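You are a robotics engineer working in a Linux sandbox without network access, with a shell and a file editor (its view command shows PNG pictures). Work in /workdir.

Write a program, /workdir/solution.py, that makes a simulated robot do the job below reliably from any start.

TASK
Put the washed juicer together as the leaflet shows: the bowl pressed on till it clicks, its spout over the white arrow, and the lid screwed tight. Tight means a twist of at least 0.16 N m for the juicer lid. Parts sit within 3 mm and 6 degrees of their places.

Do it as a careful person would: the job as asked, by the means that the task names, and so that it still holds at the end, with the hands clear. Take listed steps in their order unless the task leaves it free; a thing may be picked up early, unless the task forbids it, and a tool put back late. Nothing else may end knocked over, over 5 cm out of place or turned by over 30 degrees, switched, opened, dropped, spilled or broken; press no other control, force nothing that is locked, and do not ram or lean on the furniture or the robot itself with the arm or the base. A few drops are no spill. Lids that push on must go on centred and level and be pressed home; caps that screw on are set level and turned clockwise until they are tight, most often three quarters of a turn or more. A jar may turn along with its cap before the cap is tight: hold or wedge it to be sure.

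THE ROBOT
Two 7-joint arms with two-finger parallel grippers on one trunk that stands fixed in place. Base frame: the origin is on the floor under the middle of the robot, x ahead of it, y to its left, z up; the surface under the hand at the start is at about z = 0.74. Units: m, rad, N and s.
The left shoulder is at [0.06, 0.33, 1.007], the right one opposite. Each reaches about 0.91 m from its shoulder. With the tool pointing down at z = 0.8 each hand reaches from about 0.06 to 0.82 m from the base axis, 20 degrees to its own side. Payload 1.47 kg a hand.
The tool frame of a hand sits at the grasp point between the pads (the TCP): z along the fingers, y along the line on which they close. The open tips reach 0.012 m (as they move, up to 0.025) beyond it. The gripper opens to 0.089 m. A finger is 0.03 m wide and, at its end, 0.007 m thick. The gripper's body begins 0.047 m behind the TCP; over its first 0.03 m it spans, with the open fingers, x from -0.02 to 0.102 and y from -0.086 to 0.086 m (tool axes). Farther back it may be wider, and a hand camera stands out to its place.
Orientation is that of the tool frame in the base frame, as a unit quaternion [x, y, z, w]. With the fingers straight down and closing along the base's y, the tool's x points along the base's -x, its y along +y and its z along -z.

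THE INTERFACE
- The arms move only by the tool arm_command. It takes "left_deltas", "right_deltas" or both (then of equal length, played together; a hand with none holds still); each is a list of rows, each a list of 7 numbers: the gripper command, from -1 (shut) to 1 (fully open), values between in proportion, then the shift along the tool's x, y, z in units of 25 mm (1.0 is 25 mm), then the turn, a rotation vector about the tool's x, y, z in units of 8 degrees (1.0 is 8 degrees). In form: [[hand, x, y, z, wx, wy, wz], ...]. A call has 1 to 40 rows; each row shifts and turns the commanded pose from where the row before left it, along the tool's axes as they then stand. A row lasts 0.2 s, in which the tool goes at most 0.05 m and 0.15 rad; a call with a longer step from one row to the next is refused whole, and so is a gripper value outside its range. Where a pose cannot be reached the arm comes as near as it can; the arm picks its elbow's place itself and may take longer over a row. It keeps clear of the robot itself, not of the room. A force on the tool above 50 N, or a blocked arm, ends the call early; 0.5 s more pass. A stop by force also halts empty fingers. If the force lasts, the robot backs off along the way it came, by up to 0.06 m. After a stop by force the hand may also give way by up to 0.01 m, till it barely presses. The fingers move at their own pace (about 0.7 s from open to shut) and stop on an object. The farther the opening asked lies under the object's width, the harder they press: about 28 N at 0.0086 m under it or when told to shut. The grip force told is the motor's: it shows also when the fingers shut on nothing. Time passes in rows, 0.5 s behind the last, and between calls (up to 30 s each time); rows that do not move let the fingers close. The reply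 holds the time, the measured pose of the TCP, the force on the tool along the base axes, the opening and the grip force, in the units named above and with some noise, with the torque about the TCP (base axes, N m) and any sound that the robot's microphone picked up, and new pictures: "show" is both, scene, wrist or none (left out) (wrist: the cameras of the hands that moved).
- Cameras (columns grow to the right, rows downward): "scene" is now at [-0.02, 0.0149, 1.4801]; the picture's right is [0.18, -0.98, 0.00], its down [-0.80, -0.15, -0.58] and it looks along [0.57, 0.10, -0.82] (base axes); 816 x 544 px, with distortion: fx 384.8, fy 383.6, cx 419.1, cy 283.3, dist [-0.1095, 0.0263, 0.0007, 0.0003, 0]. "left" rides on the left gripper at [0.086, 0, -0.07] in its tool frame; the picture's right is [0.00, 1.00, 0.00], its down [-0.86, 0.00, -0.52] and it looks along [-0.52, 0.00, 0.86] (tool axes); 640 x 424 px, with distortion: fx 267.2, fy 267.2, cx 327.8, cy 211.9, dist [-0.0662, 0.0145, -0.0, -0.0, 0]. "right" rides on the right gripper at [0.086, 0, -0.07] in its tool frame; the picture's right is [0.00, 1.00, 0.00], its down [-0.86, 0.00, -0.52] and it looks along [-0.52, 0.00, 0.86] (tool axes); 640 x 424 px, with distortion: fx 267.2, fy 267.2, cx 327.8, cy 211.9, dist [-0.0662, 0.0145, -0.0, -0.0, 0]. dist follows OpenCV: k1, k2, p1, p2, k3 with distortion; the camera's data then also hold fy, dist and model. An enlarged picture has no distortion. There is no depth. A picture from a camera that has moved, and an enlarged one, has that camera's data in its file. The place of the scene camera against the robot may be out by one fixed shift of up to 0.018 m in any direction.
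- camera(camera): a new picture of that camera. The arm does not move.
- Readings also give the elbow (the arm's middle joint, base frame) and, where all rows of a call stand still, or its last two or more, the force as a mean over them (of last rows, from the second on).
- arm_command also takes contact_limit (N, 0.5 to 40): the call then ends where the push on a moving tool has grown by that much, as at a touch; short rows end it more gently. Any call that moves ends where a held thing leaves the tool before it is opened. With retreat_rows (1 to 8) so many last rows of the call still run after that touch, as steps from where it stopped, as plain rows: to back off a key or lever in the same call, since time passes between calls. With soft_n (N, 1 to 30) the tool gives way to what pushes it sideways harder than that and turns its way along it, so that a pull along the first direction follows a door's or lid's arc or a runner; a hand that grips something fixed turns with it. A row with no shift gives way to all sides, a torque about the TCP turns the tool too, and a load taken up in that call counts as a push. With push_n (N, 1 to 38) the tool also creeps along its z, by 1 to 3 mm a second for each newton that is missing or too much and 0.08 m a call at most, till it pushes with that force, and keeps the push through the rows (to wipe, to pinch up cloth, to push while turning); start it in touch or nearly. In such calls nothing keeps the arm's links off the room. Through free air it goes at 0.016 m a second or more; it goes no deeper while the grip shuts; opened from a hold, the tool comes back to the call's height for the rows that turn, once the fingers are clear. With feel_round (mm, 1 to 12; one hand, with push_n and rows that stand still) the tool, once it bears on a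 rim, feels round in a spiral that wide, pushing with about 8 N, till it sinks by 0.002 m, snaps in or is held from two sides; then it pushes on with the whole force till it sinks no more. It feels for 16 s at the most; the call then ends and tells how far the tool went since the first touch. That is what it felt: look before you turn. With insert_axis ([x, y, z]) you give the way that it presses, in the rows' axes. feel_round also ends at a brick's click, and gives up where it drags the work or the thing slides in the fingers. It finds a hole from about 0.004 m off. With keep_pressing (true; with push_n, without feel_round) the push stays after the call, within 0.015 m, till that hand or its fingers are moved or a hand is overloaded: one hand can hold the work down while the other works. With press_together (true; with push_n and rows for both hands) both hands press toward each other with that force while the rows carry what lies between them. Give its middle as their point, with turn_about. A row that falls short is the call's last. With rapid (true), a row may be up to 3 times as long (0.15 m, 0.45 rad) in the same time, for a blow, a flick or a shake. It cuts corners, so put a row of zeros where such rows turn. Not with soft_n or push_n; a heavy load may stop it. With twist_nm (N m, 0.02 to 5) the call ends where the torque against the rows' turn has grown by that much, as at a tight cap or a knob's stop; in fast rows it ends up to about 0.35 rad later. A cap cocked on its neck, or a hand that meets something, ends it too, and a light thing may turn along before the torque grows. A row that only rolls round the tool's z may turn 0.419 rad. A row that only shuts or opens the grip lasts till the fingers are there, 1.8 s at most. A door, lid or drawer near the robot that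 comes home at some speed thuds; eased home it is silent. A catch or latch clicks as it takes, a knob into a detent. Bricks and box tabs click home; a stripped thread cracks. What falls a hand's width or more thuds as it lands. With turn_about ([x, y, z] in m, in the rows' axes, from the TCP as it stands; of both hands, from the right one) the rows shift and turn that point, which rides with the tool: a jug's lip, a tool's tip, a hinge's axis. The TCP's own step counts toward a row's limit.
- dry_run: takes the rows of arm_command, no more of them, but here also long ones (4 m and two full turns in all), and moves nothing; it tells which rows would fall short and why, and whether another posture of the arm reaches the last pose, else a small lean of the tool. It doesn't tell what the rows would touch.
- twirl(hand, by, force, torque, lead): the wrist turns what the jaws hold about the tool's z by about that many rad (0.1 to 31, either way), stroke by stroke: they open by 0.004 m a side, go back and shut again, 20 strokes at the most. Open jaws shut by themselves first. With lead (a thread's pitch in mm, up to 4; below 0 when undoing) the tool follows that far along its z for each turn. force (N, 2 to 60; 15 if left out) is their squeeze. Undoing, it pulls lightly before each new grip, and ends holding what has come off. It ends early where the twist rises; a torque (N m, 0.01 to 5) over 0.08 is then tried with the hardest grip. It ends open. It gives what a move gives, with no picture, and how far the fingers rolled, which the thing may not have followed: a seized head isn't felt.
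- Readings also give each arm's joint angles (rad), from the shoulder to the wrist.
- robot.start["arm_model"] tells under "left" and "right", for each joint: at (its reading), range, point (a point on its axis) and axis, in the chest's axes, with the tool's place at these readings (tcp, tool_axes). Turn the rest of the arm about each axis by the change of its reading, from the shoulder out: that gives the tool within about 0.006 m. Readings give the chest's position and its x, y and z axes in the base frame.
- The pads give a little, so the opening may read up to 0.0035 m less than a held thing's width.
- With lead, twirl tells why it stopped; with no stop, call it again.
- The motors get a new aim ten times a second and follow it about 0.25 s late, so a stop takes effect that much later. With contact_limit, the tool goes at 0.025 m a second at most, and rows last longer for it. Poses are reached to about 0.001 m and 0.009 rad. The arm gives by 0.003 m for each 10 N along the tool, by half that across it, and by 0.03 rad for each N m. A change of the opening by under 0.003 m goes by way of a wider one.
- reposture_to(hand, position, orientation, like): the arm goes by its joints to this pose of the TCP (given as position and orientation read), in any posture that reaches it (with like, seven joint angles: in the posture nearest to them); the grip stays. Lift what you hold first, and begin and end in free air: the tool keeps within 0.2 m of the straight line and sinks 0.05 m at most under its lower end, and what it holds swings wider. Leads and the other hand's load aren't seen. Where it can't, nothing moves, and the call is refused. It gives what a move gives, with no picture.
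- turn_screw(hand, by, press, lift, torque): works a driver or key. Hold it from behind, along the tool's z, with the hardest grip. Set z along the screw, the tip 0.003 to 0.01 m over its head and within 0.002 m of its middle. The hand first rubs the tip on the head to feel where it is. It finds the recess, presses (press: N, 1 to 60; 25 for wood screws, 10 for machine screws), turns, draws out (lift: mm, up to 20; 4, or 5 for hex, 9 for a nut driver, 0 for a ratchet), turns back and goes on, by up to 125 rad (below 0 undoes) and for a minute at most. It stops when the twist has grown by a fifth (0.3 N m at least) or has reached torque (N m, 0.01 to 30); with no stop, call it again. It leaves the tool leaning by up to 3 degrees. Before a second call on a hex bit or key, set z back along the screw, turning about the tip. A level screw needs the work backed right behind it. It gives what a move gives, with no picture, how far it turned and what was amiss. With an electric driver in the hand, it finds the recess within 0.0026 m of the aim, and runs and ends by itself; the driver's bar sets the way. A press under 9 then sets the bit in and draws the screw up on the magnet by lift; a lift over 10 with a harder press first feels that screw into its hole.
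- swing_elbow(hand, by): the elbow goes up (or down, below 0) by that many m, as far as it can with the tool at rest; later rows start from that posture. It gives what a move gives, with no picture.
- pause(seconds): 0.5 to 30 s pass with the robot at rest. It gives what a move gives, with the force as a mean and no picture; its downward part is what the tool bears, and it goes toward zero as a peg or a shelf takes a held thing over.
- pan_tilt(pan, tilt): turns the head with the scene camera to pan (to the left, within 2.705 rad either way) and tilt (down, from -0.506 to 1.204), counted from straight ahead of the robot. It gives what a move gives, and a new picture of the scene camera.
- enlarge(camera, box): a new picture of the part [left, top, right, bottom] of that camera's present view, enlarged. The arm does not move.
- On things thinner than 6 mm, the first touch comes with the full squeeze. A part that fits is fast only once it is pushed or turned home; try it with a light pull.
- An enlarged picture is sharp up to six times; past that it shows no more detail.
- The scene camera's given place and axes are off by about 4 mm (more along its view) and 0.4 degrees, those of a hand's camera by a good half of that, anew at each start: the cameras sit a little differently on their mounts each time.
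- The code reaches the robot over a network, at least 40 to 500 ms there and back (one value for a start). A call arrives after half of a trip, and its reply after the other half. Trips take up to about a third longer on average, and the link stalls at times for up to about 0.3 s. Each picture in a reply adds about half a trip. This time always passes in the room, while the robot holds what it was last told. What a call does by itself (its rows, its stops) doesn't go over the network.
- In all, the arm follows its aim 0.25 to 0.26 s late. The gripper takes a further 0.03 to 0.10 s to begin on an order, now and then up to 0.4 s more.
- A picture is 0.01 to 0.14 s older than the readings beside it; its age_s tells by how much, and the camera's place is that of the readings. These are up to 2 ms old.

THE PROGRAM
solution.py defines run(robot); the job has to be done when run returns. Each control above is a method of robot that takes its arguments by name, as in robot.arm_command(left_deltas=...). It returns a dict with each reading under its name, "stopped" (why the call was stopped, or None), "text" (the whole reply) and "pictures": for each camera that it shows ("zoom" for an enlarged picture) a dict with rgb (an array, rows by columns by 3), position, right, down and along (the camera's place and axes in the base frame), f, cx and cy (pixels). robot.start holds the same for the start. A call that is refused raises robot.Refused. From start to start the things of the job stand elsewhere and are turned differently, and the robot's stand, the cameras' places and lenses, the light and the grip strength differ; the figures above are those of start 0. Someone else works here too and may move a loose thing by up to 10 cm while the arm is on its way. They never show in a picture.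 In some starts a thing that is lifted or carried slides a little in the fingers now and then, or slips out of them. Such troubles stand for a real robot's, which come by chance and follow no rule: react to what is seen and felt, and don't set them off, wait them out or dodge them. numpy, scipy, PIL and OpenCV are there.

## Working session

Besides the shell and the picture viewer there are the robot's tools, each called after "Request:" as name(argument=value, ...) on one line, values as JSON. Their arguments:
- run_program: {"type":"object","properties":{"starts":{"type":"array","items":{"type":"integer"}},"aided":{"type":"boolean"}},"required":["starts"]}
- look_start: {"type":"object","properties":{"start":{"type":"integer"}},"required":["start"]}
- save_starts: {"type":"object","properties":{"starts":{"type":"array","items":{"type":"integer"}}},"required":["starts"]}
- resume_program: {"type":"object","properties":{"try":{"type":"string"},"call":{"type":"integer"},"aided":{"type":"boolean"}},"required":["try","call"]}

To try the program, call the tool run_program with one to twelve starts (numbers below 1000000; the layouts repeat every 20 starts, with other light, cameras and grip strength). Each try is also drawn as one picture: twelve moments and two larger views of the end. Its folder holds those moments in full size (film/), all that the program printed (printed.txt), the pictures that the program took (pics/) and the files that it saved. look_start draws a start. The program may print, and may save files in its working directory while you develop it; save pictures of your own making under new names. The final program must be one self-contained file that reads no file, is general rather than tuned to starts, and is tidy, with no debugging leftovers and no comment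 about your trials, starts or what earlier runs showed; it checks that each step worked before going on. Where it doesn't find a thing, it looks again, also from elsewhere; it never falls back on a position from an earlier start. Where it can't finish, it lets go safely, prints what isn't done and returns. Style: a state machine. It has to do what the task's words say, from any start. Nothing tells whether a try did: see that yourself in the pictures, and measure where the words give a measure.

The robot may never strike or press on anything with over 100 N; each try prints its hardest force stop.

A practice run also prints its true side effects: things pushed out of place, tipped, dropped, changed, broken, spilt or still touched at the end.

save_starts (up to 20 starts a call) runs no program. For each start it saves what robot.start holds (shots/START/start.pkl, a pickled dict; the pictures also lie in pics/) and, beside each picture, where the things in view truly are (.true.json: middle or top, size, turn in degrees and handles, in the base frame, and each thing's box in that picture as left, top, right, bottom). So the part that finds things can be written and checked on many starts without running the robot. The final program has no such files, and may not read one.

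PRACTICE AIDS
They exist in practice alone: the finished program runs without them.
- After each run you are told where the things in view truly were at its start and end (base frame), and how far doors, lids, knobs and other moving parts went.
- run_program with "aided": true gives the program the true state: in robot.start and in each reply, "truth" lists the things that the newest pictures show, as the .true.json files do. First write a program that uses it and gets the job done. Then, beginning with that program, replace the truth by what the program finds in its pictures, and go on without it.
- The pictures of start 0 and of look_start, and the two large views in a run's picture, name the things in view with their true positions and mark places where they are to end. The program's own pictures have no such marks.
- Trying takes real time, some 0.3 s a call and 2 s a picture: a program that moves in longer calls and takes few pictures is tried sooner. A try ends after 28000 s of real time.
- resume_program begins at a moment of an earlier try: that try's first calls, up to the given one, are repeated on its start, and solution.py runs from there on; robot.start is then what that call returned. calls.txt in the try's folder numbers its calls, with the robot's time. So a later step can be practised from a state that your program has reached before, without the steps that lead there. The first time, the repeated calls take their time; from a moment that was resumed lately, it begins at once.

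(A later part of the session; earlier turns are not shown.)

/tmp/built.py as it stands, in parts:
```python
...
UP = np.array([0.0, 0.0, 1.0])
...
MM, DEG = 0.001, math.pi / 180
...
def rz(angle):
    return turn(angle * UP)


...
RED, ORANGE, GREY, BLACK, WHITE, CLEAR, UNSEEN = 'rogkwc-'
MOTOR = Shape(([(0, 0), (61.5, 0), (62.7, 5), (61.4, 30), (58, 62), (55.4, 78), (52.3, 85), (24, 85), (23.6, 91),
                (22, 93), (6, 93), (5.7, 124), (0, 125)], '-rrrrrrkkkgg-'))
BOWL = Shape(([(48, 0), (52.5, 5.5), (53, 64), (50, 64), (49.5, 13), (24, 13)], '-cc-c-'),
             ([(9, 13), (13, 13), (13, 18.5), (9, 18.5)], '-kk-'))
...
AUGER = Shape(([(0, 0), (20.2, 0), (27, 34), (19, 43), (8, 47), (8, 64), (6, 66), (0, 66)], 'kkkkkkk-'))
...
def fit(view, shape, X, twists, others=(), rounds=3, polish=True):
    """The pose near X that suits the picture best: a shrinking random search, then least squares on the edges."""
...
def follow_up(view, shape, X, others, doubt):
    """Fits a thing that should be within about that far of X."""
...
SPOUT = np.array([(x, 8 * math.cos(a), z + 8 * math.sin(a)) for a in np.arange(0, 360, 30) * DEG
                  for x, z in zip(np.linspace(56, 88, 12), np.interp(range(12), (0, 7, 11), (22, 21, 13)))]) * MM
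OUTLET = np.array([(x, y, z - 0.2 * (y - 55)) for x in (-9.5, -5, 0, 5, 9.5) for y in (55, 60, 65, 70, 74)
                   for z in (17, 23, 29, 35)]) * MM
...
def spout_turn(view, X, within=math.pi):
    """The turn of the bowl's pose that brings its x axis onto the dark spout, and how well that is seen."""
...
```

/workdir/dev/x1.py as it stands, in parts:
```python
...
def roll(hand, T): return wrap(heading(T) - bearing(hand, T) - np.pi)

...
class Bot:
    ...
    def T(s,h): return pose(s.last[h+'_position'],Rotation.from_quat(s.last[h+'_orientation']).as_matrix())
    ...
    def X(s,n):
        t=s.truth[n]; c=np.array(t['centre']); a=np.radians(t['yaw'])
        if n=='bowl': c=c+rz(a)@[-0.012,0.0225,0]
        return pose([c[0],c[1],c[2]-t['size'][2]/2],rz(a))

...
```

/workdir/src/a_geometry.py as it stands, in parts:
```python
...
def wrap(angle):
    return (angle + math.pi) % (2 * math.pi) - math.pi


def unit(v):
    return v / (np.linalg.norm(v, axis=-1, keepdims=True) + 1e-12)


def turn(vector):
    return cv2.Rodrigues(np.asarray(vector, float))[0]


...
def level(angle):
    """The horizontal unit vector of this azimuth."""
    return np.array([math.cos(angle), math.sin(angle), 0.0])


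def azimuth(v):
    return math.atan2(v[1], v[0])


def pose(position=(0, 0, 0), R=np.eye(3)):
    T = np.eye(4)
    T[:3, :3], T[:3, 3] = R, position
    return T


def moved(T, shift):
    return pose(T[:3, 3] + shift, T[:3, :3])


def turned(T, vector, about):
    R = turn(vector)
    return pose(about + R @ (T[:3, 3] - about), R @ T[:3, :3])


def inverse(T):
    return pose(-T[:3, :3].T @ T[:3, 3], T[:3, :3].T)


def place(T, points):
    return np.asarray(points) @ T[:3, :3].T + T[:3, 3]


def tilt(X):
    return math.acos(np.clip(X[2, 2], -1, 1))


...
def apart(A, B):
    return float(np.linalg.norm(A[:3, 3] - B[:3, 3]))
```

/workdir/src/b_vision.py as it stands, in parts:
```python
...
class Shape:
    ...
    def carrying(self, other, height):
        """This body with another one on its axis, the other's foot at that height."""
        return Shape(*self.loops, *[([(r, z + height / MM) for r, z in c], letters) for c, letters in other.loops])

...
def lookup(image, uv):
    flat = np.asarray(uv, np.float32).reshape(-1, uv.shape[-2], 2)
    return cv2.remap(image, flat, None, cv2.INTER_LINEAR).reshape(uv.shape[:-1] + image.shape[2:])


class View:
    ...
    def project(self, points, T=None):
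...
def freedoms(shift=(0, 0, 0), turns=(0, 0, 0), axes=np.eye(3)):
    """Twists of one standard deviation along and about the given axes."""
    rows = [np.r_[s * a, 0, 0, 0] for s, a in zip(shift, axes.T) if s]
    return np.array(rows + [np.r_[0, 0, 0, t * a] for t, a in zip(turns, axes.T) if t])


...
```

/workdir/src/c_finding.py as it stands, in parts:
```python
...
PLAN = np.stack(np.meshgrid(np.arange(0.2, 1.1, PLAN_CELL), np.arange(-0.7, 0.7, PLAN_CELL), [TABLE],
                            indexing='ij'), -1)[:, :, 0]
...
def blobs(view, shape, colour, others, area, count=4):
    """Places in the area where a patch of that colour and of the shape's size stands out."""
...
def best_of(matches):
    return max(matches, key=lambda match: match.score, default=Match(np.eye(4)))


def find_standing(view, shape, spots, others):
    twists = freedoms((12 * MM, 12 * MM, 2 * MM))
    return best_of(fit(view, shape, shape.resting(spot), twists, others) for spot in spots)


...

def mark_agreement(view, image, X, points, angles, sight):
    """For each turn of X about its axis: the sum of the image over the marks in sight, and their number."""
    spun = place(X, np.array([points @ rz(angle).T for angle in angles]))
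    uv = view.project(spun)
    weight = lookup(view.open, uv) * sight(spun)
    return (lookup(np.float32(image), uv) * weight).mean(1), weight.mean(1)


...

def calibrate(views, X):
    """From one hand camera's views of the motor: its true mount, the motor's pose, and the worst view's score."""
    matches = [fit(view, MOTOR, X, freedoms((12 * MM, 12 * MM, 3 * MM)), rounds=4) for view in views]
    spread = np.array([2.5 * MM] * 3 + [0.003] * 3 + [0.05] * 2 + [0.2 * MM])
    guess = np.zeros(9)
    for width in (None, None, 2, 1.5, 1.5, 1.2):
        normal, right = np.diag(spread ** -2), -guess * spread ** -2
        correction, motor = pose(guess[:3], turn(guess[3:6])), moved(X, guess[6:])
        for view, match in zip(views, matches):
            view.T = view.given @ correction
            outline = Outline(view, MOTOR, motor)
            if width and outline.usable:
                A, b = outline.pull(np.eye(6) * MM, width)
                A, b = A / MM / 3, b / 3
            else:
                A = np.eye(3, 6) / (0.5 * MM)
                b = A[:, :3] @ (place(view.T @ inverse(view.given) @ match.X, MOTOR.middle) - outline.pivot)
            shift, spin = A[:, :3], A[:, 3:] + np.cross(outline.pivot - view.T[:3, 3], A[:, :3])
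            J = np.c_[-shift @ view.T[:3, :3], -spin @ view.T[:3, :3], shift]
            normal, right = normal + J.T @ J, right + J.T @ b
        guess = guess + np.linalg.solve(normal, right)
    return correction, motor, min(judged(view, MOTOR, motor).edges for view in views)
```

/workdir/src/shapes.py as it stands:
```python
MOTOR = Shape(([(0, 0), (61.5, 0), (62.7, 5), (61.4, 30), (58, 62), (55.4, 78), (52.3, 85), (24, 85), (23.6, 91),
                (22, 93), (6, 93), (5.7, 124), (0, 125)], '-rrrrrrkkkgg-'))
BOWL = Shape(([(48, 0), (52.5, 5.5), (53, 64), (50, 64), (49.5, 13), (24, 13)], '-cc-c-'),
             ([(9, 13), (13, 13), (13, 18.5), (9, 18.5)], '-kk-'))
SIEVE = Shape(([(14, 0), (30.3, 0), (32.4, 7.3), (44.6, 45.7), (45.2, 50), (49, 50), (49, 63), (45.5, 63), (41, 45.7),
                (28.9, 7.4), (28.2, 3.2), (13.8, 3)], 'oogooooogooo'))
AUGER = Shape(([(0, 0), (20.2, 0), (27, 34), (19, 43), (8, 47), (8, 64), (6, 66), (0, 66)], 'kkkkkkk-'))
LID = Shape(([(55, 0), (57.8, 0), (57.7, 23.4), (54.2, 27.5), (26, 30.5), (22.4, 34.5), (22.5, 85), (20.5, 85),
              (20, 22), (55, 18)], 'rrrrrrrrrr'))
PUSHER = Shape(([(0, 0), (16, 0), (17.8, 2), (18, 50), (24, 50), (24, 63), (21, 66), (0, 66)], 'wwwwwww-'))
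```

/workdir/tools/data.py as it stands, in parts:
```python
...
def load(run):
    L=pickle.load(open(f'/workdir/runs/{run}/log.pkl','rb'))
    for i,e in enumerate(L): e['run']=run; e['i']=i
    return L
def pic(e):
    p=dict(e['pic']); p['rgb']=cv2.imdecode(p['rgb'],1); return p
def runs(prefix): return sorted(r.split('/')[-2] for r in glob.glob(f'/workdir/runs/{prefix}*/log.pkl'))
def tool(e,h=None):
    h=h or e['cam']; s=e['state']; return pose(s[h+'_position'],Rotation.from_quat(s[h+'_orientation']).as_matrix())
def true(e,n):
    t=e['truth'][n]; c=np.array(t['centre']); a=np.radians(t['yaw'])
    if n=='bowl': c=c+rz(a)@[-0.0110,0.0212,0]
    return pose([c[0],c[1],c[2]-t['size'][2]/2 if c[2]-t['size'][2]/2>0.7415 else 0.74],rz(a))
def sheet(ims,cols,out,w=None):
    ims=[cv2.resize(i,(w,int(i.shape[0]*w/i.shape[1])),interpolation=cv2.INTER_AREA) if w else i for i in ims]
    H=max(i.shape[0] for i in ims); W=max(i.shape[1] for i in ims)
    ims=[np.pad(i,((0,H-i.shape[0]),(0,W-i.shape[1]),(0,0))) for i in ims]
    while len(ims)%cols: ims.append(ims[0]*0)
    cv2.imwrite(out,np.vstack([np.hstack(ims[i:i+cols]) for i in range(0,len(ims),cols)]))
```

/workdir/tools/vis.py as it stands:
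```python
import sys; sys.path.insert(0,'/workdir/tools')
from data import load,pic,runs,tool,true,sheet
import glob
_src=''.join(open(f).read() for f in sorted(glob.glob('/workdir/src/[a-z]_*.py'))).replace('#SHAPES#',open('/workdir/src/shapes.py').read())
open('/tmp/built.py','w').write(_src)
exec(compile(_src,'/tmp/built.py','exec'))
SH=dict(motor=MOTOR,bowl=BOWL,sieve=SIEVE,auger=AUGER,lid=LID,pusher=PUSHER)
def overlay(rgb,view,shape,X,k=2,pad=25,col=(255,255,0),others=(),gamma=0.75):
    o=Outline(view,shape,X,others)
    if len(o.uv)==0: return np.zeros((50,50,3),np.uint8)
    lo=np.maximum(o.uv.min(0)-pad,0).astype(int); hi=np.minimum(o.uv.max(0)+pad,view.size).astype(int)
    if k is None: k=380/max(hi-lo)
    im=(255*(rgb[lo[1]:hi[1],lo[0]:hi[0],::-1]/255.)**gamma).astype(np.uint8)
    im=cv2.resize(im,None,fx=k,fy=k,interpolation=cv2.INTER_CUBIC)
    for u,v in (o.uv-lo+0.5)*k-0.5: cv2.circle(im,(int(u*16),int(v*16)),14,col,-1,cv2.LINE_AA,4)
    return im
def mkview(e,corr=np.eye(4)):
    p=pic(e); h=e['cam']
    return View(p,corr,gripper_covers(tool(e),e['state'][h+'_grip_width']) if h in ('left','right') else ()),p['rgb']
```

```bash
cd /workdir; cat > /tmp/t2.py <<'E'
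import sys; sys.path.insert(0,'/workdir/tools')
from vis import *
import pickle,time,collections
C=pickle.load(open('/workdir/tools/cams2.pkl','rb')); rng=np.random.default_rng(1); S=collections.defaultdict(list)
SEAT=dict(bowl=.085,sieve=.099,auger=.1045,lid=.140,pusher=.1745)
def stack(n):
    s=MOTOR
    for m in SEAT:
        if m==n: return s
        s=s.carrying(SH[m],SEAT[m])
ST={n:stack(n) for n in SEAT}
def tb(e,n): return true(e,n)@pose(R=rz(-np.pi/2))
for r in runs('016'):
    for e in load(r):
        n=e['name']; tag=e['tag']
        if tag not in('hover','entry','grasp','shut','beside','over') or 'juicer '+n not in e['seen']: continue
        v,rgb=mkview(e,C[r,e['cam']]); X=tb(e,n); M=true(e,'motor'); oth=[(ST[n],M)]
        if tag in('hover','entry','grasp','shut'):
            d=0.01 if tag=='hover' else 0.003
            m=follow_up(v,SH[n],moved(X,[*rng.normal(0,d*0.8,2),0]),oth,d); rel=np.zeros(3); ms=0
        else:
            X0=turned(moved(X,rng.normal(0,0.0015,3)),[*rng.normal(0,0.02,2),0],X[:3,3]+0.05*UP)
            m=follow_up(v,SH[n],X0,(),0.003)
            s=fit(v,ST[n],moved(M,[*rng.normal(0,0.001,2),0]),freedoms((0.002,0.002,0.0005)),[(SH[n],m.X)]); rel=(m.X-X)[:3,3]-(s.X-M)[:3,3]; ms=s.edges
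        y=spout_turn(v,m.X) if n=='bowl' else (0,0)
        S[n,tag].append([*(place(m.X,SH[n].middle)-place(X,SH[n].middle))*1e3,tilt(m.X)/DEG,e['truth'][n]['tilt'],m.edges,m.colour,*rel[:2]*1e3,ms,y[0]/DEG,y[1],int(r[9:]),e['i']])
np.set_printoptions(precision=2,suppress=True,linewidth=200)
for k,A in S.items():
    A=np.array(A); err=np.hypot(A[:,0],A[:,1]); rel=np.hypot(A[:,7],A[:,8])
    print('%-7s%-7s n%2d xy med %.1f max %.1f (%d,%d) z %.1f/%.1f tilt %.1f/%.1f true %.0f edges %.2f..%.2f col %.2f..%.2f'%(*k,len(A),np.median(err),err.max(),*A[err.argmax(),-2:],A[:,2].mean(),abs(A[:,2]).max(),np.median(A[:,3]),A[:,3].max(),A[:,4].max(),A[:,5].min(),np.median(A[:,5]),A[:,6].min(),np.median(A[:,6])),
      'rel %.1f/%.1f st %.2f..%.2f'%(np.median(rel),rel.max(),A[:,9].min(),np.median(A[:,9])) if A[:,9].any() else '')
    if k[0]=='bowl': print('      yaw',np.round(A[:,10],1),A[:,11])
E
python3 /tmp/t2.py
```

```text
bowl   hover   n13 xy med 0.9 max 2.1 (3,9) z 0.2/0.5 tilt 0.0/0.0 true 0 edges 0.39..0.42 col 0.41..0.55 
      yaw [ 0.4 -1.4 -0.1  0.9 85.9 -2.7 -1.4 -0.8  0.4 -1.1 85.8 -1.  -2.1] [0.48 0.49 0.33 0.61 0.19 0.32 0.38 0.46 0.24 0.52 0.19 0.33 0.38]
bowl   entry   n13 xy med 0.9 max 1.5 (3,10) z -0.0/0.4 tilt 0.0/0.0 true 0 edges 0.37..0.39 col 0.48..0.65 
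      yaw [ 0.4 -2.  -0.6  0.7 -5.9 87.8 -2.3 -0.9 -1.  -1.4 85.5 -0.6 85. ] [0.46 0.47 0.23 0.6  0.22 0.25 0.31 0.39 0.18 0.48 0.17 0.26 0.24]
bowl   grasp   n13 xy med 1.0 max 1.7 (37,11) z -0.0/0.6 tilt 0.0/0.0 true 0 edges 0.33..0.40 col 0.54..0.74 
      yaw [ 0.7 -0.1 -0.3  0.  -7.7 87.4 -3.4 -2.   0.1  0.4 -9.8 -0.3 82.6] [0.4  0.31 0.17 0.52 0.21 0.25 0.25 0.37 0.17 0.35 0.17 0.25 0.09]
bowl   shut    n13 xy med 1.0 max 2.0 (37,12) z 0.0/0.4 tilt 0.0/0.0 true 1 edges 0.31..0.37 col 0.58..0.80 
      yaw [-1.3 -1.4 -0.1 -0.9 82.6 -1.1 88.5 -0.7  0.8 -2.  83.8 -1.2 89.6] [0.44 0.53 0.18 0.52 0.16 0.32 0.25 0.45 0.19 0.59 0.14 0.28 0.41]
bowl   beside  n10 xy med 1.0 max 1.5 (37,13) z -0.2/1.0 tilt 0.8/2.5 true 1 edges 0.31..0.38 col 0.72..0.88 rel 0.9/1.6 st 0.53..0.62
      yaw [  -2.1   -2.    -0.8 -121.3   -0.9  178.7   -1.5  178.1 -149.4  175.9] [0.34 0.48 0.57 0.38 0.45 0.37 0.43 0.33 0.48 0.4 ]
bowl   over    n10 xy med 0.8 max 2.0 (26,14) z -0.5/1.2 tilt 1.0/2.7 true 2 edges 0.29..0.36 col 0.81..0.93 rel 0.9/2.0 st 0.34..0.43
      yaw [   0.1   -2.1    0.1 -161.9   -0.8  146.6   -1.8 -149.2   -1.3    0.9] [0.24 0.46 0.56 0.26 0.38 0.2  0.45 0.18 0.31 0.38]
sieve  hover   n11 xy med 0.9 max 1.6 (37,18) z 0.3/0.6 tilt 0.0/0.0 true 0 edges 0.67..0.69 col 0.69..0.72 
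sieve  entry   n11 xy med 0.8 max 1.5 (37,19) z 0.3/0.6 tilt 0.0/0.0 true 0 edges 0.60..0.68 col 0.72..0.80 
sieve  grasp   n10 xy med 0.9 max 1.5 (0,20) z 0.2/0.7 tilt 0.0/0.0 true 0 edges 0.60..0.63 col 0.75..0.86 
sieve  shut    n10 xy med 1.0 max 1.4 (15,33) z 0.2/0.8 tilt 0.0/0.0 true 0 edges 0.60..0.62 col 0.75..0.85 
sieve  beside  n 9 xy med 0.8 max 1.5 (15,34) z 0.2/1.0 tilt 1.4/6.3 true 6 edges 0.56..0.58 col 0.68..0.71 rel 1.3/3.1 st 0.44..0.49
sieve  over    n 9 xy med 1.1 max 1.5 (15,35) z 0.3/1.1 tilt 1.4/6.6 true 7 edges 0.55..0.58 col 0.67..0.72 rel 1.5/3.7 st 0.39..0.44
auger  hover   n11 xy med 1.4 max 2.0 (35,33) z 0.1/0.3 tilt 0.0/0.0 true 0 edges 0.29..0.44 col 0.75..0.93 
auger  entry   n11 xy med 1.0 max 1.8 (37,28) z 0.3/0.6 tilt 0.0/0.0 true 0 edges 0.32..0.41 col 0.81..0.91 
auger  grasp   n10 xy med 1.0 max 2.1 (37,29) z 0.3/0.5 tilt 0.0/0.0 true 0 edges 0.28..0.37 col 0.86..0.92 
auger  shut    n10 xy med 1.2 max 2.5 (37,30) z 0.3/0.5 tilt 0.0/0.0 true 0 edges 0.26..0.34 col 0.84..0.95 
auger  beside  n 9 xy med 2.3 max 3.1 (11,31) z -0.1/2.9 tilt 2.1/5.3 true 1 edges 0.30..0.39 col 0.79..0.97 rel 1.9/5.1 st 0.53..0.59
auger  over    n 9 xy med 2.4 max 2.8 (3,35) z 0.8/2.4 tilt 1.8/4.2 true 1 edges 0.32..0.38 col 0.77..0.97 rel 2.9/5.3 st 0.51..0.59
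lid    hover   n10 xy med 1.1 max 2.1 (26,36) z 0.2/0.4 tilt 0.0/0.0 true 0 edges 0.53..0.55 col 0.72..0.79 
lid    entry   n10 xy med 1.3 max 1.7 (15,49) z 0.1/0.4 tilt 0.0/0.0 true 0 edges 0.59..0.62 col 0.64..0.76 
lid    grasp   n 9 xy med 1.3 max 2.1 (15,53) z 0.0/0.3 tilt 0.0/0.0 true 0 edges 0.60..0.64 col 0.58..0.74 
lid    shut    n 9 xy med 0.7 max 1.9 (15,54) z 0.1/0.3 tilt 0.0/0.0 true 0 edges 0.60..0.64 col 0.59..0.73 
lid    beside  n 9 xy med 0.9 max 2.0 (15,55) z 0.3/1.1 tilt 0.4/0.8 true 1 edges 0.58..0.62 col 0.65..0.83 rel 0.9/1.7 st 0.53..0.58
lid    over    n 9 xy med 0.9 max 2.2 (15,56) z 0.5/0.8 tilt 0.5/0.9 true 1 edges 0.60..0.62 col 0.64..0.81 rel 1.0/2.0 st 0.36..0.38
pusher hover   n 9 xy med 1.4 max 1.8 (5,45) z 0.1/0.2 tilt 0.0/0.0 true 0 edges 0.33..0.57 col 0.67..0.91 
pusher entry   n 9 xy med 1.2 max 2.0 (31,46) z 0.1/0.3 tilt 0.0/0.0 true 0 edges 0.52..0.59 col 0.53..0.89 
pusher grasp   n 9 xy med 1.3 max 2.1 (31,47) z 0.0/0.4 tilt 0.0/0.0 true 0 edges 0.54..0.60 col 0.33..0.86 
pusher shut    n 9 xy med 1.3 max 1.9 (15,63) z -0.0/0.3 tilt 0.0/0.0 true 0 edges 0.41..0.57 col 0.33..0.82 
pusher beside  n 9 xy med 0.9 max 2.3 (15,64) z 0.1/1.2 tilt 0.6/1.2 true 1 edges 0.44..0.55 col 0.16..0.79 rel 1.5/2.7 st 0.32..0.43
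pusher over    n 9 xy med 1.0 max 1.6 (26,50) z 0.1/0.6 tilt 0.6/1.1 true 1 edges 0.46..0.55 col 0.18..0.88 rel 0.7/1.5 st 0.31..0.52
```

```bash
cd /workdir; cat > /tmp/t3.py <<'E'
import sys; sys.path.insert(0,'/workdir/tools')
from vis import *
import pickle,time,collections
C2=pickle.load(open('/workdir/tools/cams2.pkl','rb')); C1={k:pose(c[:3],turn(c[3:])) for k,c in pickle.load(open('/workdir/tools/cams.pkl','rb')).items()}
np.set_printoptions(precision=1,suppress=True,linewidth=200); E=[]
for r in runs('016'):
    for e in load(r):
        n=e['name']; tag=e['tag']
        if tag not in('hover','entry','grasp') or 'juicer '+n not in e['seen']: continue
        v,rgb=mkview(e,C2[r,e['cam']]); X=true(e,n); o=[]
        for C in (C2,C1):
            v.T=v.given@C[r,e['cam']]; m=follow_up(v,SH[n],X,[(MOTOR,true(e,'motor'))],0.002); o.append((m.X-X)[:3,3]*1e3)
        E.append([np.hypot(*o[0][:2]),np.hypot(*o[1][:2])])
        if tag=='entry' and r[9:] in ('15','37','31','3'): print(r,e['cam'][0],n.ljust(6),'world',o[0],'tool',tool(e)[:3,:3].T@o[0],'bundle',o[1],X[:2,3]*1000)
print(np.sqrt((np.array(E)**2).mean(0))*10)
E
python3 /tmp/t3.py
```

```text
016_start15 l bowl   world [ 0.1  0.7 -0. ] tool [-0.7  0.2  0. ] bundle [ 0.3 -0.1 -0.1] [648.7 313.8]
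016_start15 l bowl   world [ 0.   0.6 -0.4] tool [-0.5 -0.3  0.4] bundle [ 0.7  0.2 -0.4] [691.7 286.8]
016_start15 l bowl   world [-0.5  0.5 -0.2] tool [-0.8  0.   0.2] bundle [ 0.2  0.4 -0.2] [697.9 290.3]
016_start15 l sieve  world [-0.5  0.9  0.1] tool [-1.   0.  -0.1] bundle [ 0.1  0.3 -0.2] [628. -65.]
016_start15 r auger  world [ 1.3 -0.7  0.1] tool [-0.3  1.4 -0.3] bundle [ 0.7 -0.6  0.1] [745.  12.]
016_start15 l lid    world [-1.5  0.9 -0.1] tool [-1.6 -0.6  0.1] bundle [-0.8  0.9 -0.3] [465. 286.]
016_start15 l lid    world [-1.4  0.6  0. ] tool [-1.5 -0.3 -0. ] bundle [-0.7  0.8 -0.3] [465. 286.]
016_start15 l pusher world [0.1 0.9 0.1] tool [-0.8  0.1 -0.1] bundle [ 0.2 -0.1 -0. ] [493. -13.]
016_start3 l bowl   world [-0.   1.5  0.2] tool [-0.  -1.5 -0.2] bundle [ 0.3  1.4 -0.2] [647.3 358.4]
016_start3 l sieve  world [-0.7 -0.3  0.3] tool [-0.3  0.7 -0.3] bundle [-0.5 -1.2  0.1] [411. 105.]
016_start3 l sieve  world [-0.4  1.3  0.4] tool [-1.3 -0.4 -0.4] bundle [-0.4  0.7 -0. ] [411. 134.]
016_start3 l auger  world [ 0.5 -0.   0.5] tool [-0.  -0.5 -0.5] bundle [ 0.3 -0.8  0.3] [593. -40.]
016_start3 l lid    world [-0.9  1.3  0.4] tool [-0.9 -1.3 -0.4] bundle [-0.6  1.1 -0. ] [457. 343.]
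016_start3 l pusher world [-0.1  0.9  0.1] tool [-0.8 -0.4 -0.1] bundle [ 0.1  0.2 -0.1] [482. -71.]
016_start31 l bowl   world [-0.9  0.4  0.1] tool [ 0.2  0.9 -0. ] bundle [-0.2  0.5 -0.3] [716.3 162.4]
016_start31 r sieve  world [-0.  -0.5  0.3] tool [ 0.4  0.4 -0.3] bundle [ 0.2  0.2 -0.1] [ 768. -221.]
016_start31 r auger  world [ 0.8 -1.   0.3] tool [ 0.6  1.2 -0.2] bundle [ 0.5 -0.4  0.3] [ 635. -236.]
016_start31 r lid    world [ 0.5 -1.2  0. ] tool [-0.4  1.2 -0. ] bundle [-0.1 -0.9 -0.2] [516.  80.]
016_start31 l pusher world [-1.7  0.6 -0.1] tool [ 1.5  0.8 -0.7] bundle [-1.2  0.1 -0. ] [537. -85.]
016_start37 l bowl   world [-0.3 -1.1 -0. ] tool [0.  1.2 0. ] bundle [-0.3 -0.9 -0.3] [720.9 146.9]
016_start37 r sieve  world [-0.   1.4  0.2] tool [ 0.  -1.4 -0.2] bundle [-0.5  1.2 -0.1] [ 706. -281.]
016_start37 r auger  world [0.7 1.6 0.3] tool [ 1.3 -1.2 -0.1] bundle [0.5 1.4 0.3] [ 546. -207.]
016_start37 r lid    world [-0.7  0.5  0.1] tool [-0.1 -0.9 -0.1] bundle [-0.9  0.  -0.1] [499. 136.]
016_start37 r pusher world [-0.7  0.9  0.1] tool [ 1.   0.  -0.5] bundle [-0.4  0.7  0. ] [548. -28.]
[11.3  9.2]
```

```bash
cd /workdir; cat > /tmp/t4.py <<'E'
import sys; sys.path.insert(0,'/workdir/tools')
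from vis import *
import pickle
C=pickle.load(open('/workdir/tools/cams2.pkl','rb')); ims=[]
for r in runs('016'):
    done=set()
    for e in load(r):
        n=e['name']; tag=e['tag']
        if n!='bowl' or tag not in('entry','beside') or 'juicer '+n not in e['seen'] or tag in done: continue
        done.add(tag)
        v,rgb=mkview(e,C[r,e['cam']]); X=true(e,n)@pose(R=rz(-np.pi/2)); m=follow_up(v,BOWL,X,(),0.003); a,q=spout_turn(v,m.X)
        im=rgb[...,::-1].copy(); im[v.open<0.5]=im[v.open<0.5]//2+np.uint8([60,0,0])
        for u,w in v.project(place(m.X,np.vstack([SPOUT,OUTLET])))[::3]: cv2.circle(im,(int(u),int(w)),0,(0,255,255),-1)
        cv2.putText(im,'%s %s %.0f'%(r[4:],tag,a/DEG),(5,20),0,0.7,(255,255,255),2); ims.append(im)
sheet(ims,4,'/tmp/s.png',500)
E
python3 /tmp/t4.py
```

```text
(no output)
```

View /tmp/s.png

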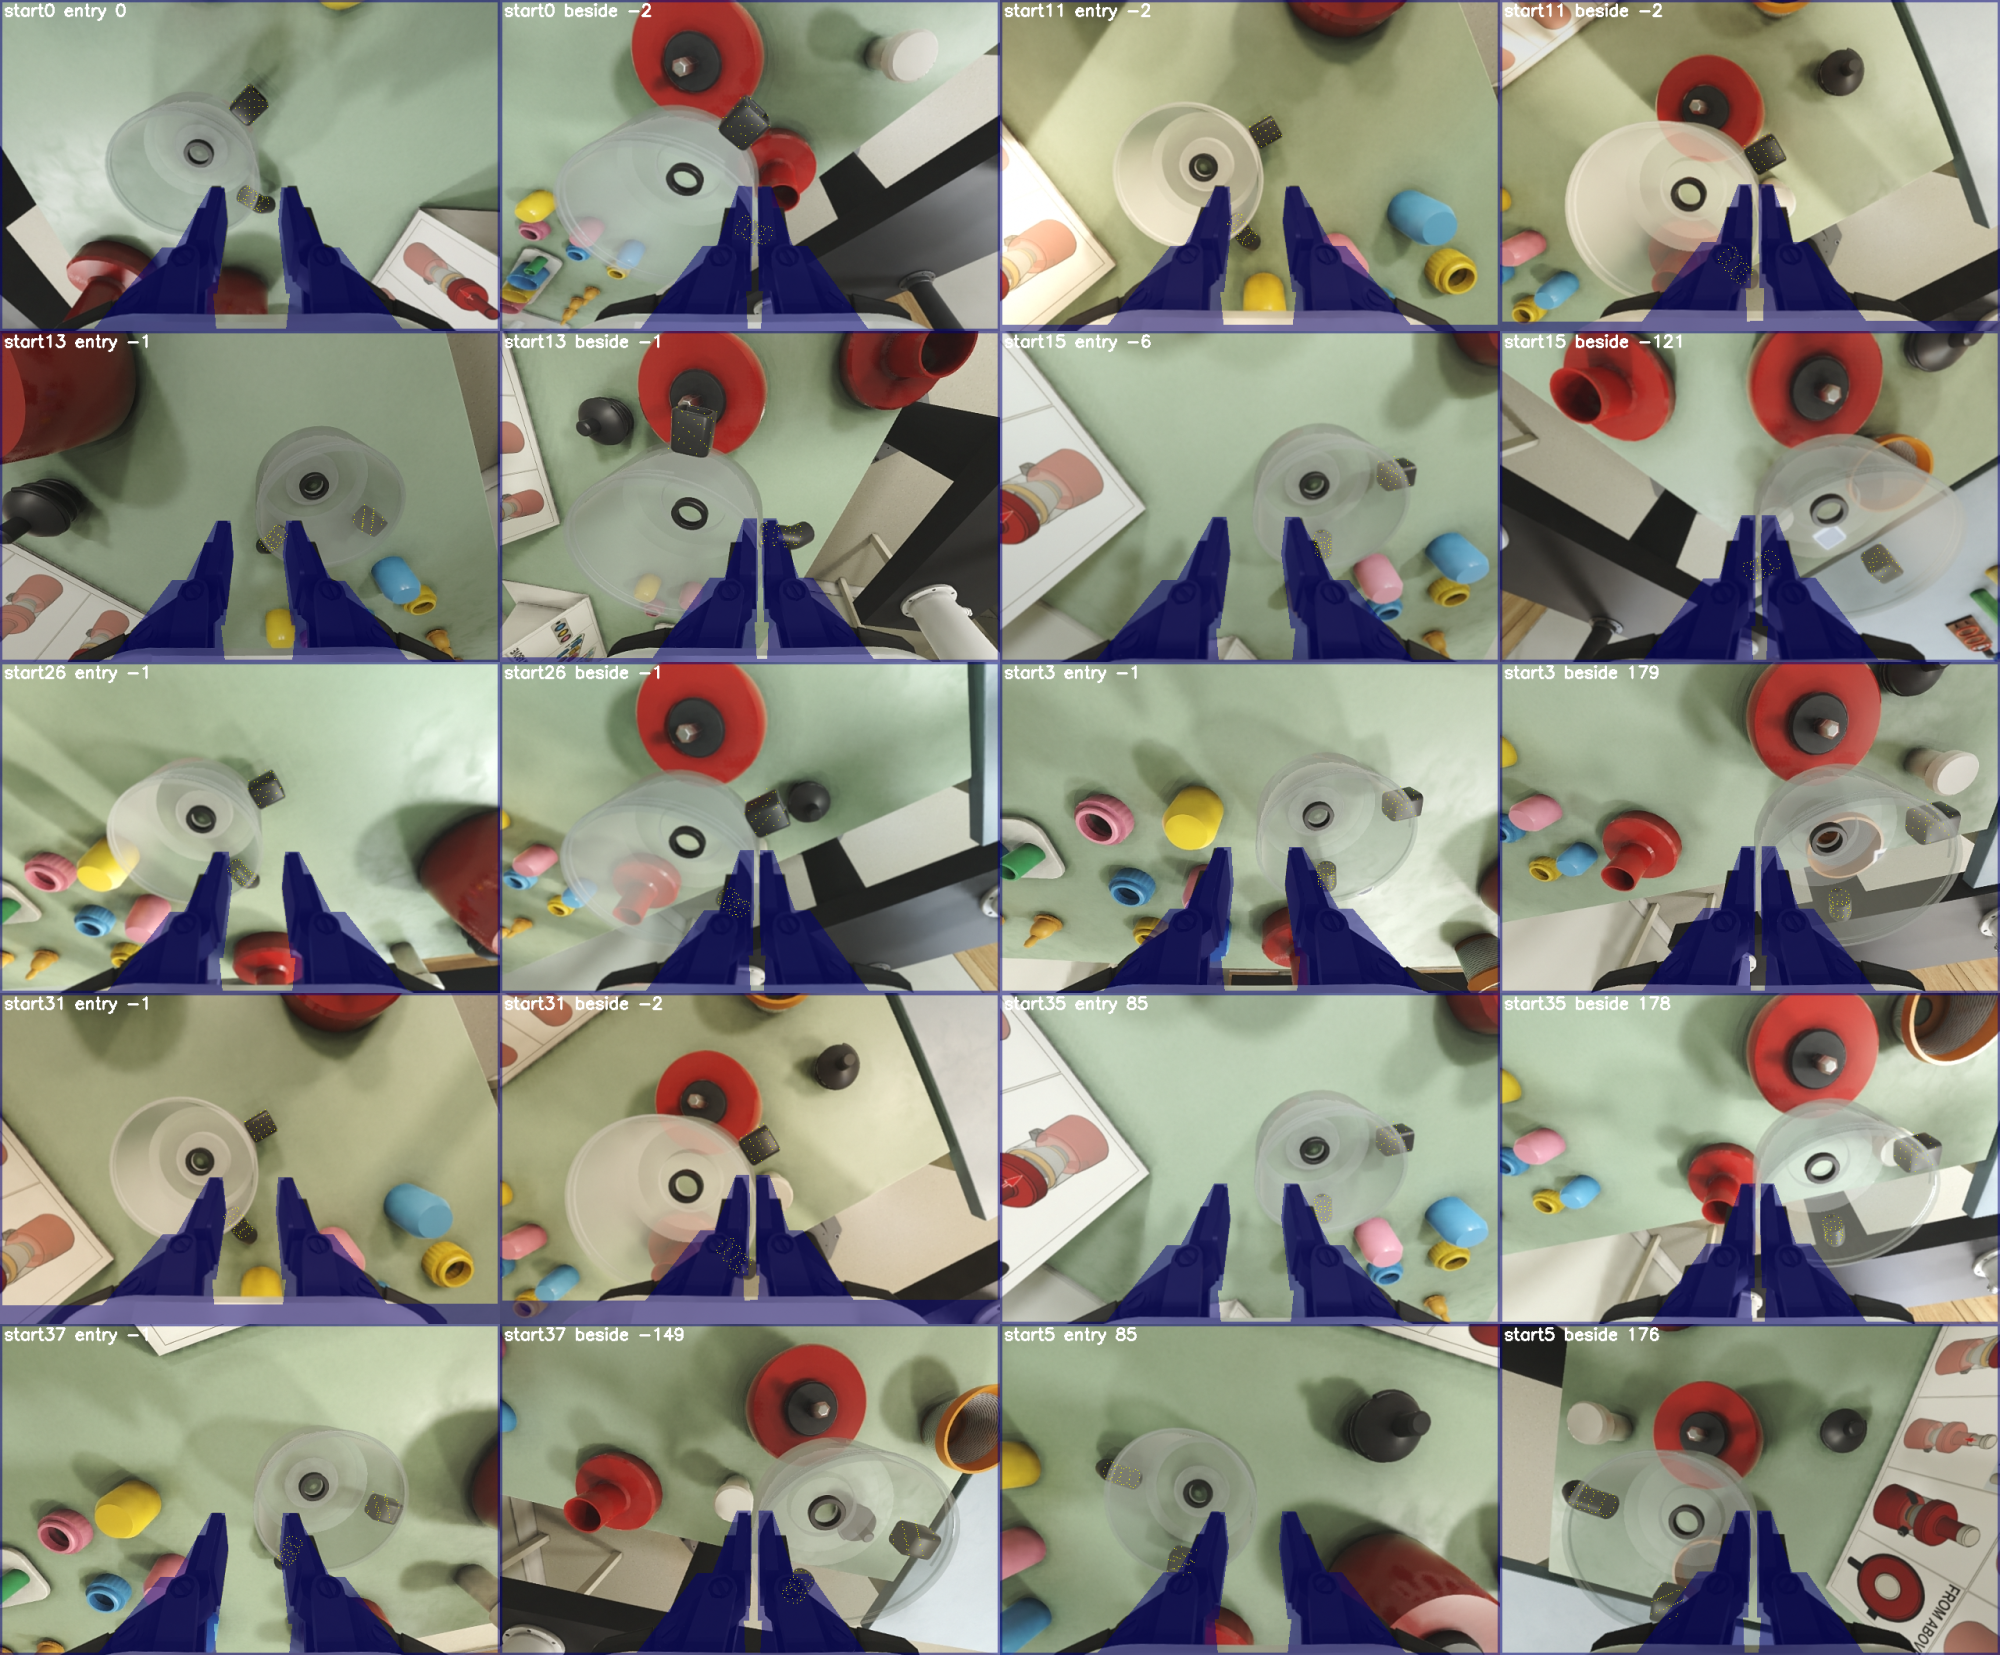

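```bash
cd /workdir; python3 - <<'E'
s=open('src/c_finding.py').read()
old=s[s.index("def mark_agreement("):s.index("def calibrate(")]
new='''def on_motor(*corners):
    return np.array([np.interp(z, (30, 62, 78), (61.4, 58, 55.4)) * level(y / 58) + z * UP for y, z in corners]) * MM


def tube(*rings):
    return np.array([(x + r * math.sin(a) * math.sin(dip * DEG), r * math.cos(a), z + r * math.sin(a) * math.cos(dip * DEG))
                     for x, z, r, dip in rings for a in np.arange(0, 360, 30) * DEG]) * MM


ARROW = [on_motor((0, 77), (-11, 61), (11, 61)), on_motor((-4, 61), (4, 61), (4, 50), (-4, 50))]
NOZZLES = [tube((52, 22, 9, 0), (76, 21, 9, 15), (90, 12, 9, 45)),
           np.array([(x, y, z) for x in (-10.5, 10.5) for y, z in ((52, 16), (52, 36), (77, 31), (74, 11))]) * MM]


def turn_to_marks(view, image, X, marks, angles):
    """The turn of X about its axis that lays the convex marks on patches that stand out in the image,
    and the share of their outlines that is seen there."""
    scores, spins = np.zeros(len(angles)), np.array([rz(angle).T for angle in angles])
    for mark in marks:
        outlines = []
        for corners in view.project(place(X, mark @ spins)).astype(np.float32):
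            corners = cv2.convexHull(corners)[:, 0] @ [1, 1j]
            corners = np.r_[corners, corners[0]]
            along = np.r_[0, np.cumsum(abs(np.diff(corners)))]
            outlines.append(np.interp(np.arange(48) / 48 * along[-1], along, corners))
        outlines = np.array(outlines)
        uv = np.dstack([outlines.real, outlines.imag])
        out = 2 * unit(np.roll(uv, -1, 1) - np.roll(uv, 1, 1))[..., ::-1] * [1, -1]
        contrast = np.clip(lookup(image, uv - out) - lookup(image, uv + out), -0.5, 1)
        scores += (contrast * lookup(view.open, uv - out) * lookup(view.open, uv + out)).mean(1) / len(marks)
    best = np.argmax(scores)
    offsets = wrap(angles - angles[best])
    weights = np.maximum(scores - 0.6 * scores[best], 0) * (abs(offsets) < 6 * DEG)
    return angles[best] + offsets @ weights / (weights.sum() + 1e-9), float(scores[best])


def arrow_turn(view, X):
    toward = azimuth(place(inverse(X), view.T[:3, 3]))
    return turn_to_marks(view, 1.5 * view.colours[WHITE], X, ARROW, toward + np.arange(-70, 70, 0.5) * DEG)


def spout_turn(view, X, within=math.pi):
    return turn_to_marks(view, -4 * view.light, X, NOZZLES, np.arange(-within, within, DEG))


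'''
open('src/c_finding.py','w').write(s.replace(old,new))
E
cat > /tmp/t5.py <<'E'
import sys; sys.path.insert(0,'/workdir/tools')
from vis import *
import vis,pickle,time
from scipy.optimize import minimize
C=pickle.load(open('/workdir/tools/cams2.pkl','rb')); D=[]
for r in runs('016'):
    done=set()
    for e in load(r):
        n=e['name']; tag=e['tag']
        if tag=='survey' and n is None: n='bowl'
        elif n!='bowl' or tag not in('hover','entry','beside','over') or 'juicer '+n not in e['seen']: continue
        if tag in done: continue
        done.add(tag)
        v,rgb=mkview(e,C.get((r,e['cam']),np.eye(4))); X=true(e,n)@pose(R=rz(-np.pi/2)); m=follow_up(v,BOWL,X,(),0.003 if tag!='survey' else 0.015)
        v.colours=v.edges=v.table=None; D.append((tag,v,m.X,-4*v.light))
def show():
    for t in ('survey','hover','entry','beside','over'):
        A=np.array([spout_turn(v,X) for tag,v,X,_ in D if tag==t]); print(t,np.round(A[:,0]/DEG,1),np.round(A[:,1],2))
t=time.time(); show(); print((time.time()-t)/len(D))
def sp(p): return tube((52,p[0],p[1],0),(p[2],p[3],p[1],p[4]),(p[5],p[6],p[1],p[7]))
def ou(p): return np.array([(x,y,z) for x in (-p[0],p[0]) for y,z in ((p[7],p[1]),(p[8],p[2]),(p[3],p[4]),(p[5],p[6]))])*MM
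N=[]
for f,p0 in ((sp,[22,9,76,21,15,90,12,45]),(ou,[10.5,16,36,77,31,74,11,52,52])):
    def c(p): return -np.mean([turn_to_marks(v,im/3,X,[f(p)],np.array([-1,0,1])*DEG)[1] for _,v,X,im in D])
    p0=np.array(p0,float); r=minimize(c,p0,method='Nelder-Mead',options=dict(initial_simplex=np.vstack([p0,p0+np.diag(np.where(np.isin(p0,(15,45)),15,2.5))]),maxfev=600)); print(c(p0),r.fun,np.round(r.x,1)); N.append(f(r.x))
vis.NOZZLES[:]=N; show()
E
python3 /tmp/t5.py
```

```text
survey [ 0.1  0.   0.2 -1.  -0.8  0.4  0.3 -0.8 -0.4  0. ] [0.62 0.93 0.76 0.82 0.96 0.95 0.94 0.83 0.96 0.92]
hover [-0.5 -0.3  0.1 -0.6 -1.1  0.9 -0.6 -0.7 -0.7  0.1] [0.88 0.75 0.6  0.44 0.92 0.67 0.77 0.4  0.63 0.57]
entry [-0.5 -0.4 -0.  -0.9 -1.4  0.5 -0.4 -0.8 -1.1  0.2] [0.76 0.64 0.45 0.34 0.66 0.48 0.64 0.31 0.31 0.4 ]
beside [-45.8  -1.3  -1.4   0.2  88.5  -3.7  -1.4  13.3  -2.7   0.5] [0.22 0.34 0.29 0.24 0.29 0.24 0.32 0.28 0.21 0.48]
over [ 4.290e+01 -1.700e+00 -7.000e-01  1.000e-01 -2.100e+00  5.970e+01
 -1.300e+00 -3.400e+00  1.334e+02  1.000e+00] [0.24 0.39 0.38 0.17 0.3  0.24 0.36 0.23 0.24 0.59]
0.022386307716369628
-0.3192219992727041 -0.3624029517173767 [23.7  8.1 77.4 21.3  7.  91.  10.7 44.1]
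-0.3217263202369213 -0.6447244614362717 [ 9.1 17.  33.9 74.8 35.  74.8 19.3 54.2 53.2]
survey [-0.2  0.2  0.5 -0.7 -1.5 -0.3  0.4 -0.6 -0.5  0.1] [0.67 0.97 0.81 0.91 1.   0.99 0.99 0.9  1.   0.99]
hover [-0.2 -0.5  0.3 -0.2 -1.   0.9 -0.7  0.1 -0.8 -0.4] [0.94 0.84 0.74 0.62 0.99 0.89 0.85 0.56 0.81 0.63]
entry [-0.  -0.5  0.2 -0.1 -0.6  1.  -0.6 -0.  -1.  -0.3] [0.93 0.8  0.68 0.62 0.86 0.77 0.8  0.59 0.59 0.52]
beside [-0.1 -0.9 -0.3  0.  -0.4 -0.1 -0.7 -0.2 -0.8  0.1] [0.36 0.57 0.56 0.52 0.5  0.39 0.57 0.32 0.54 0.71]
over [-0.4 -1.   0.1 -0.  -0.1 -0.1 -0.7  1.  -0.2  0.7] [0.36 0.59 0.58 0.44 0.45 0.44 0.58 0.47 0.56 0.75]
```

```bash
cd /workdir; python3 - <<'E'
s=open('src/c_finding.py').read()
old=s[s.index("NOZZLES = ["):s.index("def turn_to_marks(")]
s=s.replace(old,'''NOZZLES = [tube((52, 23.5, 8, 0), (77, 21.5, 8, 7), (91, 11, 8, 44)),
           np.array([(x, y, z) for x in (-9, 9) for y in (53.5, 75) for z in (18, 34.5)]) * MM]


''')
open('src/c_finding.py','w').write(s)
E
cat > /tmp/t6.py <<'E'
import sys; sys.path.insert(0,'/workdir/tools')
from vis import *
import pickle,time
COL=dict(motor=RED,lid=RED,sieve=ORANGE,bowl=CLEAR,pusher=WHITE,auger=BLACK)
area=(PLAN[...,0]<0.86)&(PLAN[...,0]>0.28)&(abs(PLAN[...,1])<0.55)
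for r in runs('016'):
    L=load(r); e=L[1]; v,rgb=mkview(e); oth=[]; line=r; t=time.time()
    for n,c in COL.items():
        sp=blobs(v,SH[n],c,oth,area); ms=[find_standing(v,SH[n],[s],oth) for s in sp]; m=best_of(ms); oth.append((SH[n],m.X))
        d=(m.X-true(L[3],n))[:2,3]*1e3
        if n=='motor': d0=d; M=m.X
        wrong=[q for q in ms if apart(q.X,m.X)>0.02]; w=best_of(wrong)
        line+=' | %s#%d %.0f %.2f/%.2f (%.2f/%.2f)'%(n[:3],[q is m for q in ms].index(True),np.linalg.norm(d-d0*(n!='motor')),m.edges,m.colour,w.edges,w.colour)
    z,_=mkview(L[2]); mz=fit(z,MOTOR,M,freedoms((0.002,0.002,0.015),axes=z.T[:3,:3]),rounds=4); a,q=arrow_turn(z,mz.X)
    print(line,'zoom %.2f arrow %.1f %.2f'%(mz.edges,wrap(a-np.pi)/DEG,q),np.round((mz.X-true(L[3],'motor'))[:3,3]*1e3),round(time.time()-t,1))
E
python3 /tmp/t6.py
```

```text
016_start0 | mot#1 15 0.61/0.75 (0.34/0.50) | lid#0 1 0.59/0.89 (0.18/0.38) | sie#0 2 0.53/0.91 (0.10/0.55) | bow#2 1 0.36/0.63 (0.10/0.94) | pus#0 1 0.46/0.80 (0.13/0.80) | aug#0 1 0.38/0.89 (0.17/0.24) zoom 0.59 arrow 0.1 0.50 [-9.  8. -5.] 1.2
016_start11 | mot#1 11 0.54/0.81 (0.32/0.44) | lid#0 1 0.58/0.89 (0.00/0.00) | sie#0 3 0.55/0.80 (0.13/0.18) | bow#0 1 0.35/0.90 (0.02/0.96) | pus#1 1 0.46/0.95 (0.16/0.99) | aug#0 3 0.40/0.70 (0.06/0.89) zoom 0.55 arrow -0.2 0.58 [ 7. 10. -8.] 1.1
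016_start13 | mot#0 4 0.62/0.77 (0.32/0.44) | lid#0 1 0.60/0.80 (0.13/0.02) | sie#1 1 0.58/0.92 (0.14/0.53) | bow#2 1 0.39/0.61 (0.12/0.91) | pus#0 1 0.50/0.70 (0.17/0.90) | aug#0 2 0.40/0.88 (0.06/0.98) zoom 0.61 arrow 0.2 0.55 [-1. -1. -3.] 1.1
016_start15 | mot#1 13 0.49/0.79 (0.29/0.44) | lid#0 6 0.50/0.90 (0.19/0.38) | sie#1 4 0.52/0.92 (0.14/0.45) | bow#0 5 0.32/0.70 (0.13/0.87) | pus#0 3 0.48/0.78 (0.17/0.80) | aug#1 5 0.41/0.84 (0.15/0.90) zoom 0.55 arrow -0.2 0.60 [ 10. -12. -17.] 1.2
016_start26 | mot#1 11 0.58/0.75 (0.31/0.46) | lid#0 2 0.57/0.94 (0.15/0.02) | sie#0 2 0.57/0.82 (0.13/0.13) | bow#0 2 0.37/0.86 (0.10/0.96) | pus#0 2 0.52/0.94 (0.10/0.92) | aug#0 2 0.40/0.94 (0.10/0.97) zoom 0.58 arrow -0.0 0.58 [  3. -10. -10.] 1.2
016_start3 | mot#1 10 0.64/0.82 (0.28/0.45) | lid#0 1 0.61/0.92 (0.19/0.37) | sie#0 0 0.56/0.74 (0.16/0.45) | bow#0 2 0.33/0.72 (0.16/0.88) | pus#0 1 0.51/0.75 (0.22/0.91) | aug#0 2 0.40/0.88 (0.10/0.85) zoom 0.61 arrow -0.1 0.58 [-6. -7. -3.] 1.3
016_start31 | mot#1 10 0.59/0.76 (0.32/0.45) | lid#0 1 0.59/0.91 (0.13/0.02) | sie#1 2 0.54/0.90 (0.12/0.51) | bow#0 1 0.35/0.88 (0.02/0.96) | pus#0 1 0.49/0.70 (0.18/0.94) | aug#0 2 0.39/0.68 (0.07/0.98) zoom 0.56 arrow 0.1 0.61 [-4. -8. -5.] 1.1
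016_start35 | mot#1 18 0.53/0.78 (0.30/0.44) | lid#0 5 0.53/0.91 (0.20/0.37) | sie#0 3 0.52/0.81 (0.17/0.45) | bow#0 5 0.31/0.72 (0.17/0.89) | pus#0 2 0.47/0.86 (0.09/0.86) | aug#0 5 0.40/0.79 (0.12/0.85) zoom 0.57 arrow -0.2 0.61 [  3. -14. -15.] 1.1
016_start37 | mot#1 9 0.58/0.77 (0.33/0.45) | lid#0 1 0.61/0.92 (0.00/0.00) | sie#1 1 0.56/0.84 (0.07/0.54) | bow#2 3 0.35/0.69 (0.02/0.96) | pus#0 2 0.49/0.78 (0.19/0.93) | aug#0 2 0.37/0.75 (0.20/0.74) zoom 0.59 arrow 0.0 0.60 [ 4.  8. -4.] 1.1
016_start5 | mot#1 9 0.59/0.75 (0.33/0.41) | lid#0 1 0.59/0.85 (0.00/0.00) | sie#0 2 0.55/0.81 (0.12/0.14) | bow#3 2 0.37/0.60 (0.11/0.94) | pus#0 1 0.56/0.83 (0.12/0.84) | aug#0 3 0.41/0.89 (0.06/0.98) zoom 0.55 arrow 0.1 0.60 [ 4.  7. -7.] 1.0
```

```bash
cd /workdir; cat > /tmp/t7.py <<'E'
import sys; sys.path.insert(0,'/workdir/tools')
from vis import *
import pickle
C=pickle.load(open('/workdir/tools/cams2.pkl','rb')); ims=[]
for r in runs('016')[:5]:
    done=set()
    for e in load(r):
        n=e['name']; tag=e['tag']
        if n!='auger' or tag not in('hover','entry','grasp','beside') or 'juicer '+n not in e['seen'] or tag in done: continue
        done.add(tag)
        v,rgb=mkview(e,C[r,e['cam']]); X=true(e,n); m=follow_up(v,AUGER,X,(),0.003)
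        ims.append(overlay(rgb,v,AUGER,m.X,None,gamma=0.5))
sheet(ims,4,'/tmp/s.png')
L=load('017_start7'); ims=[pic(e)['rgb'][...,::-1] for e in L if e['name']=='auger']; print(len(ims)); 
sheet([(255*(i/255)**0.5).astype(np.uint8) for i in ims],3,'/tmp/s2.png',560)
E
python3 /tmp/t7.py
```

```text
13
```

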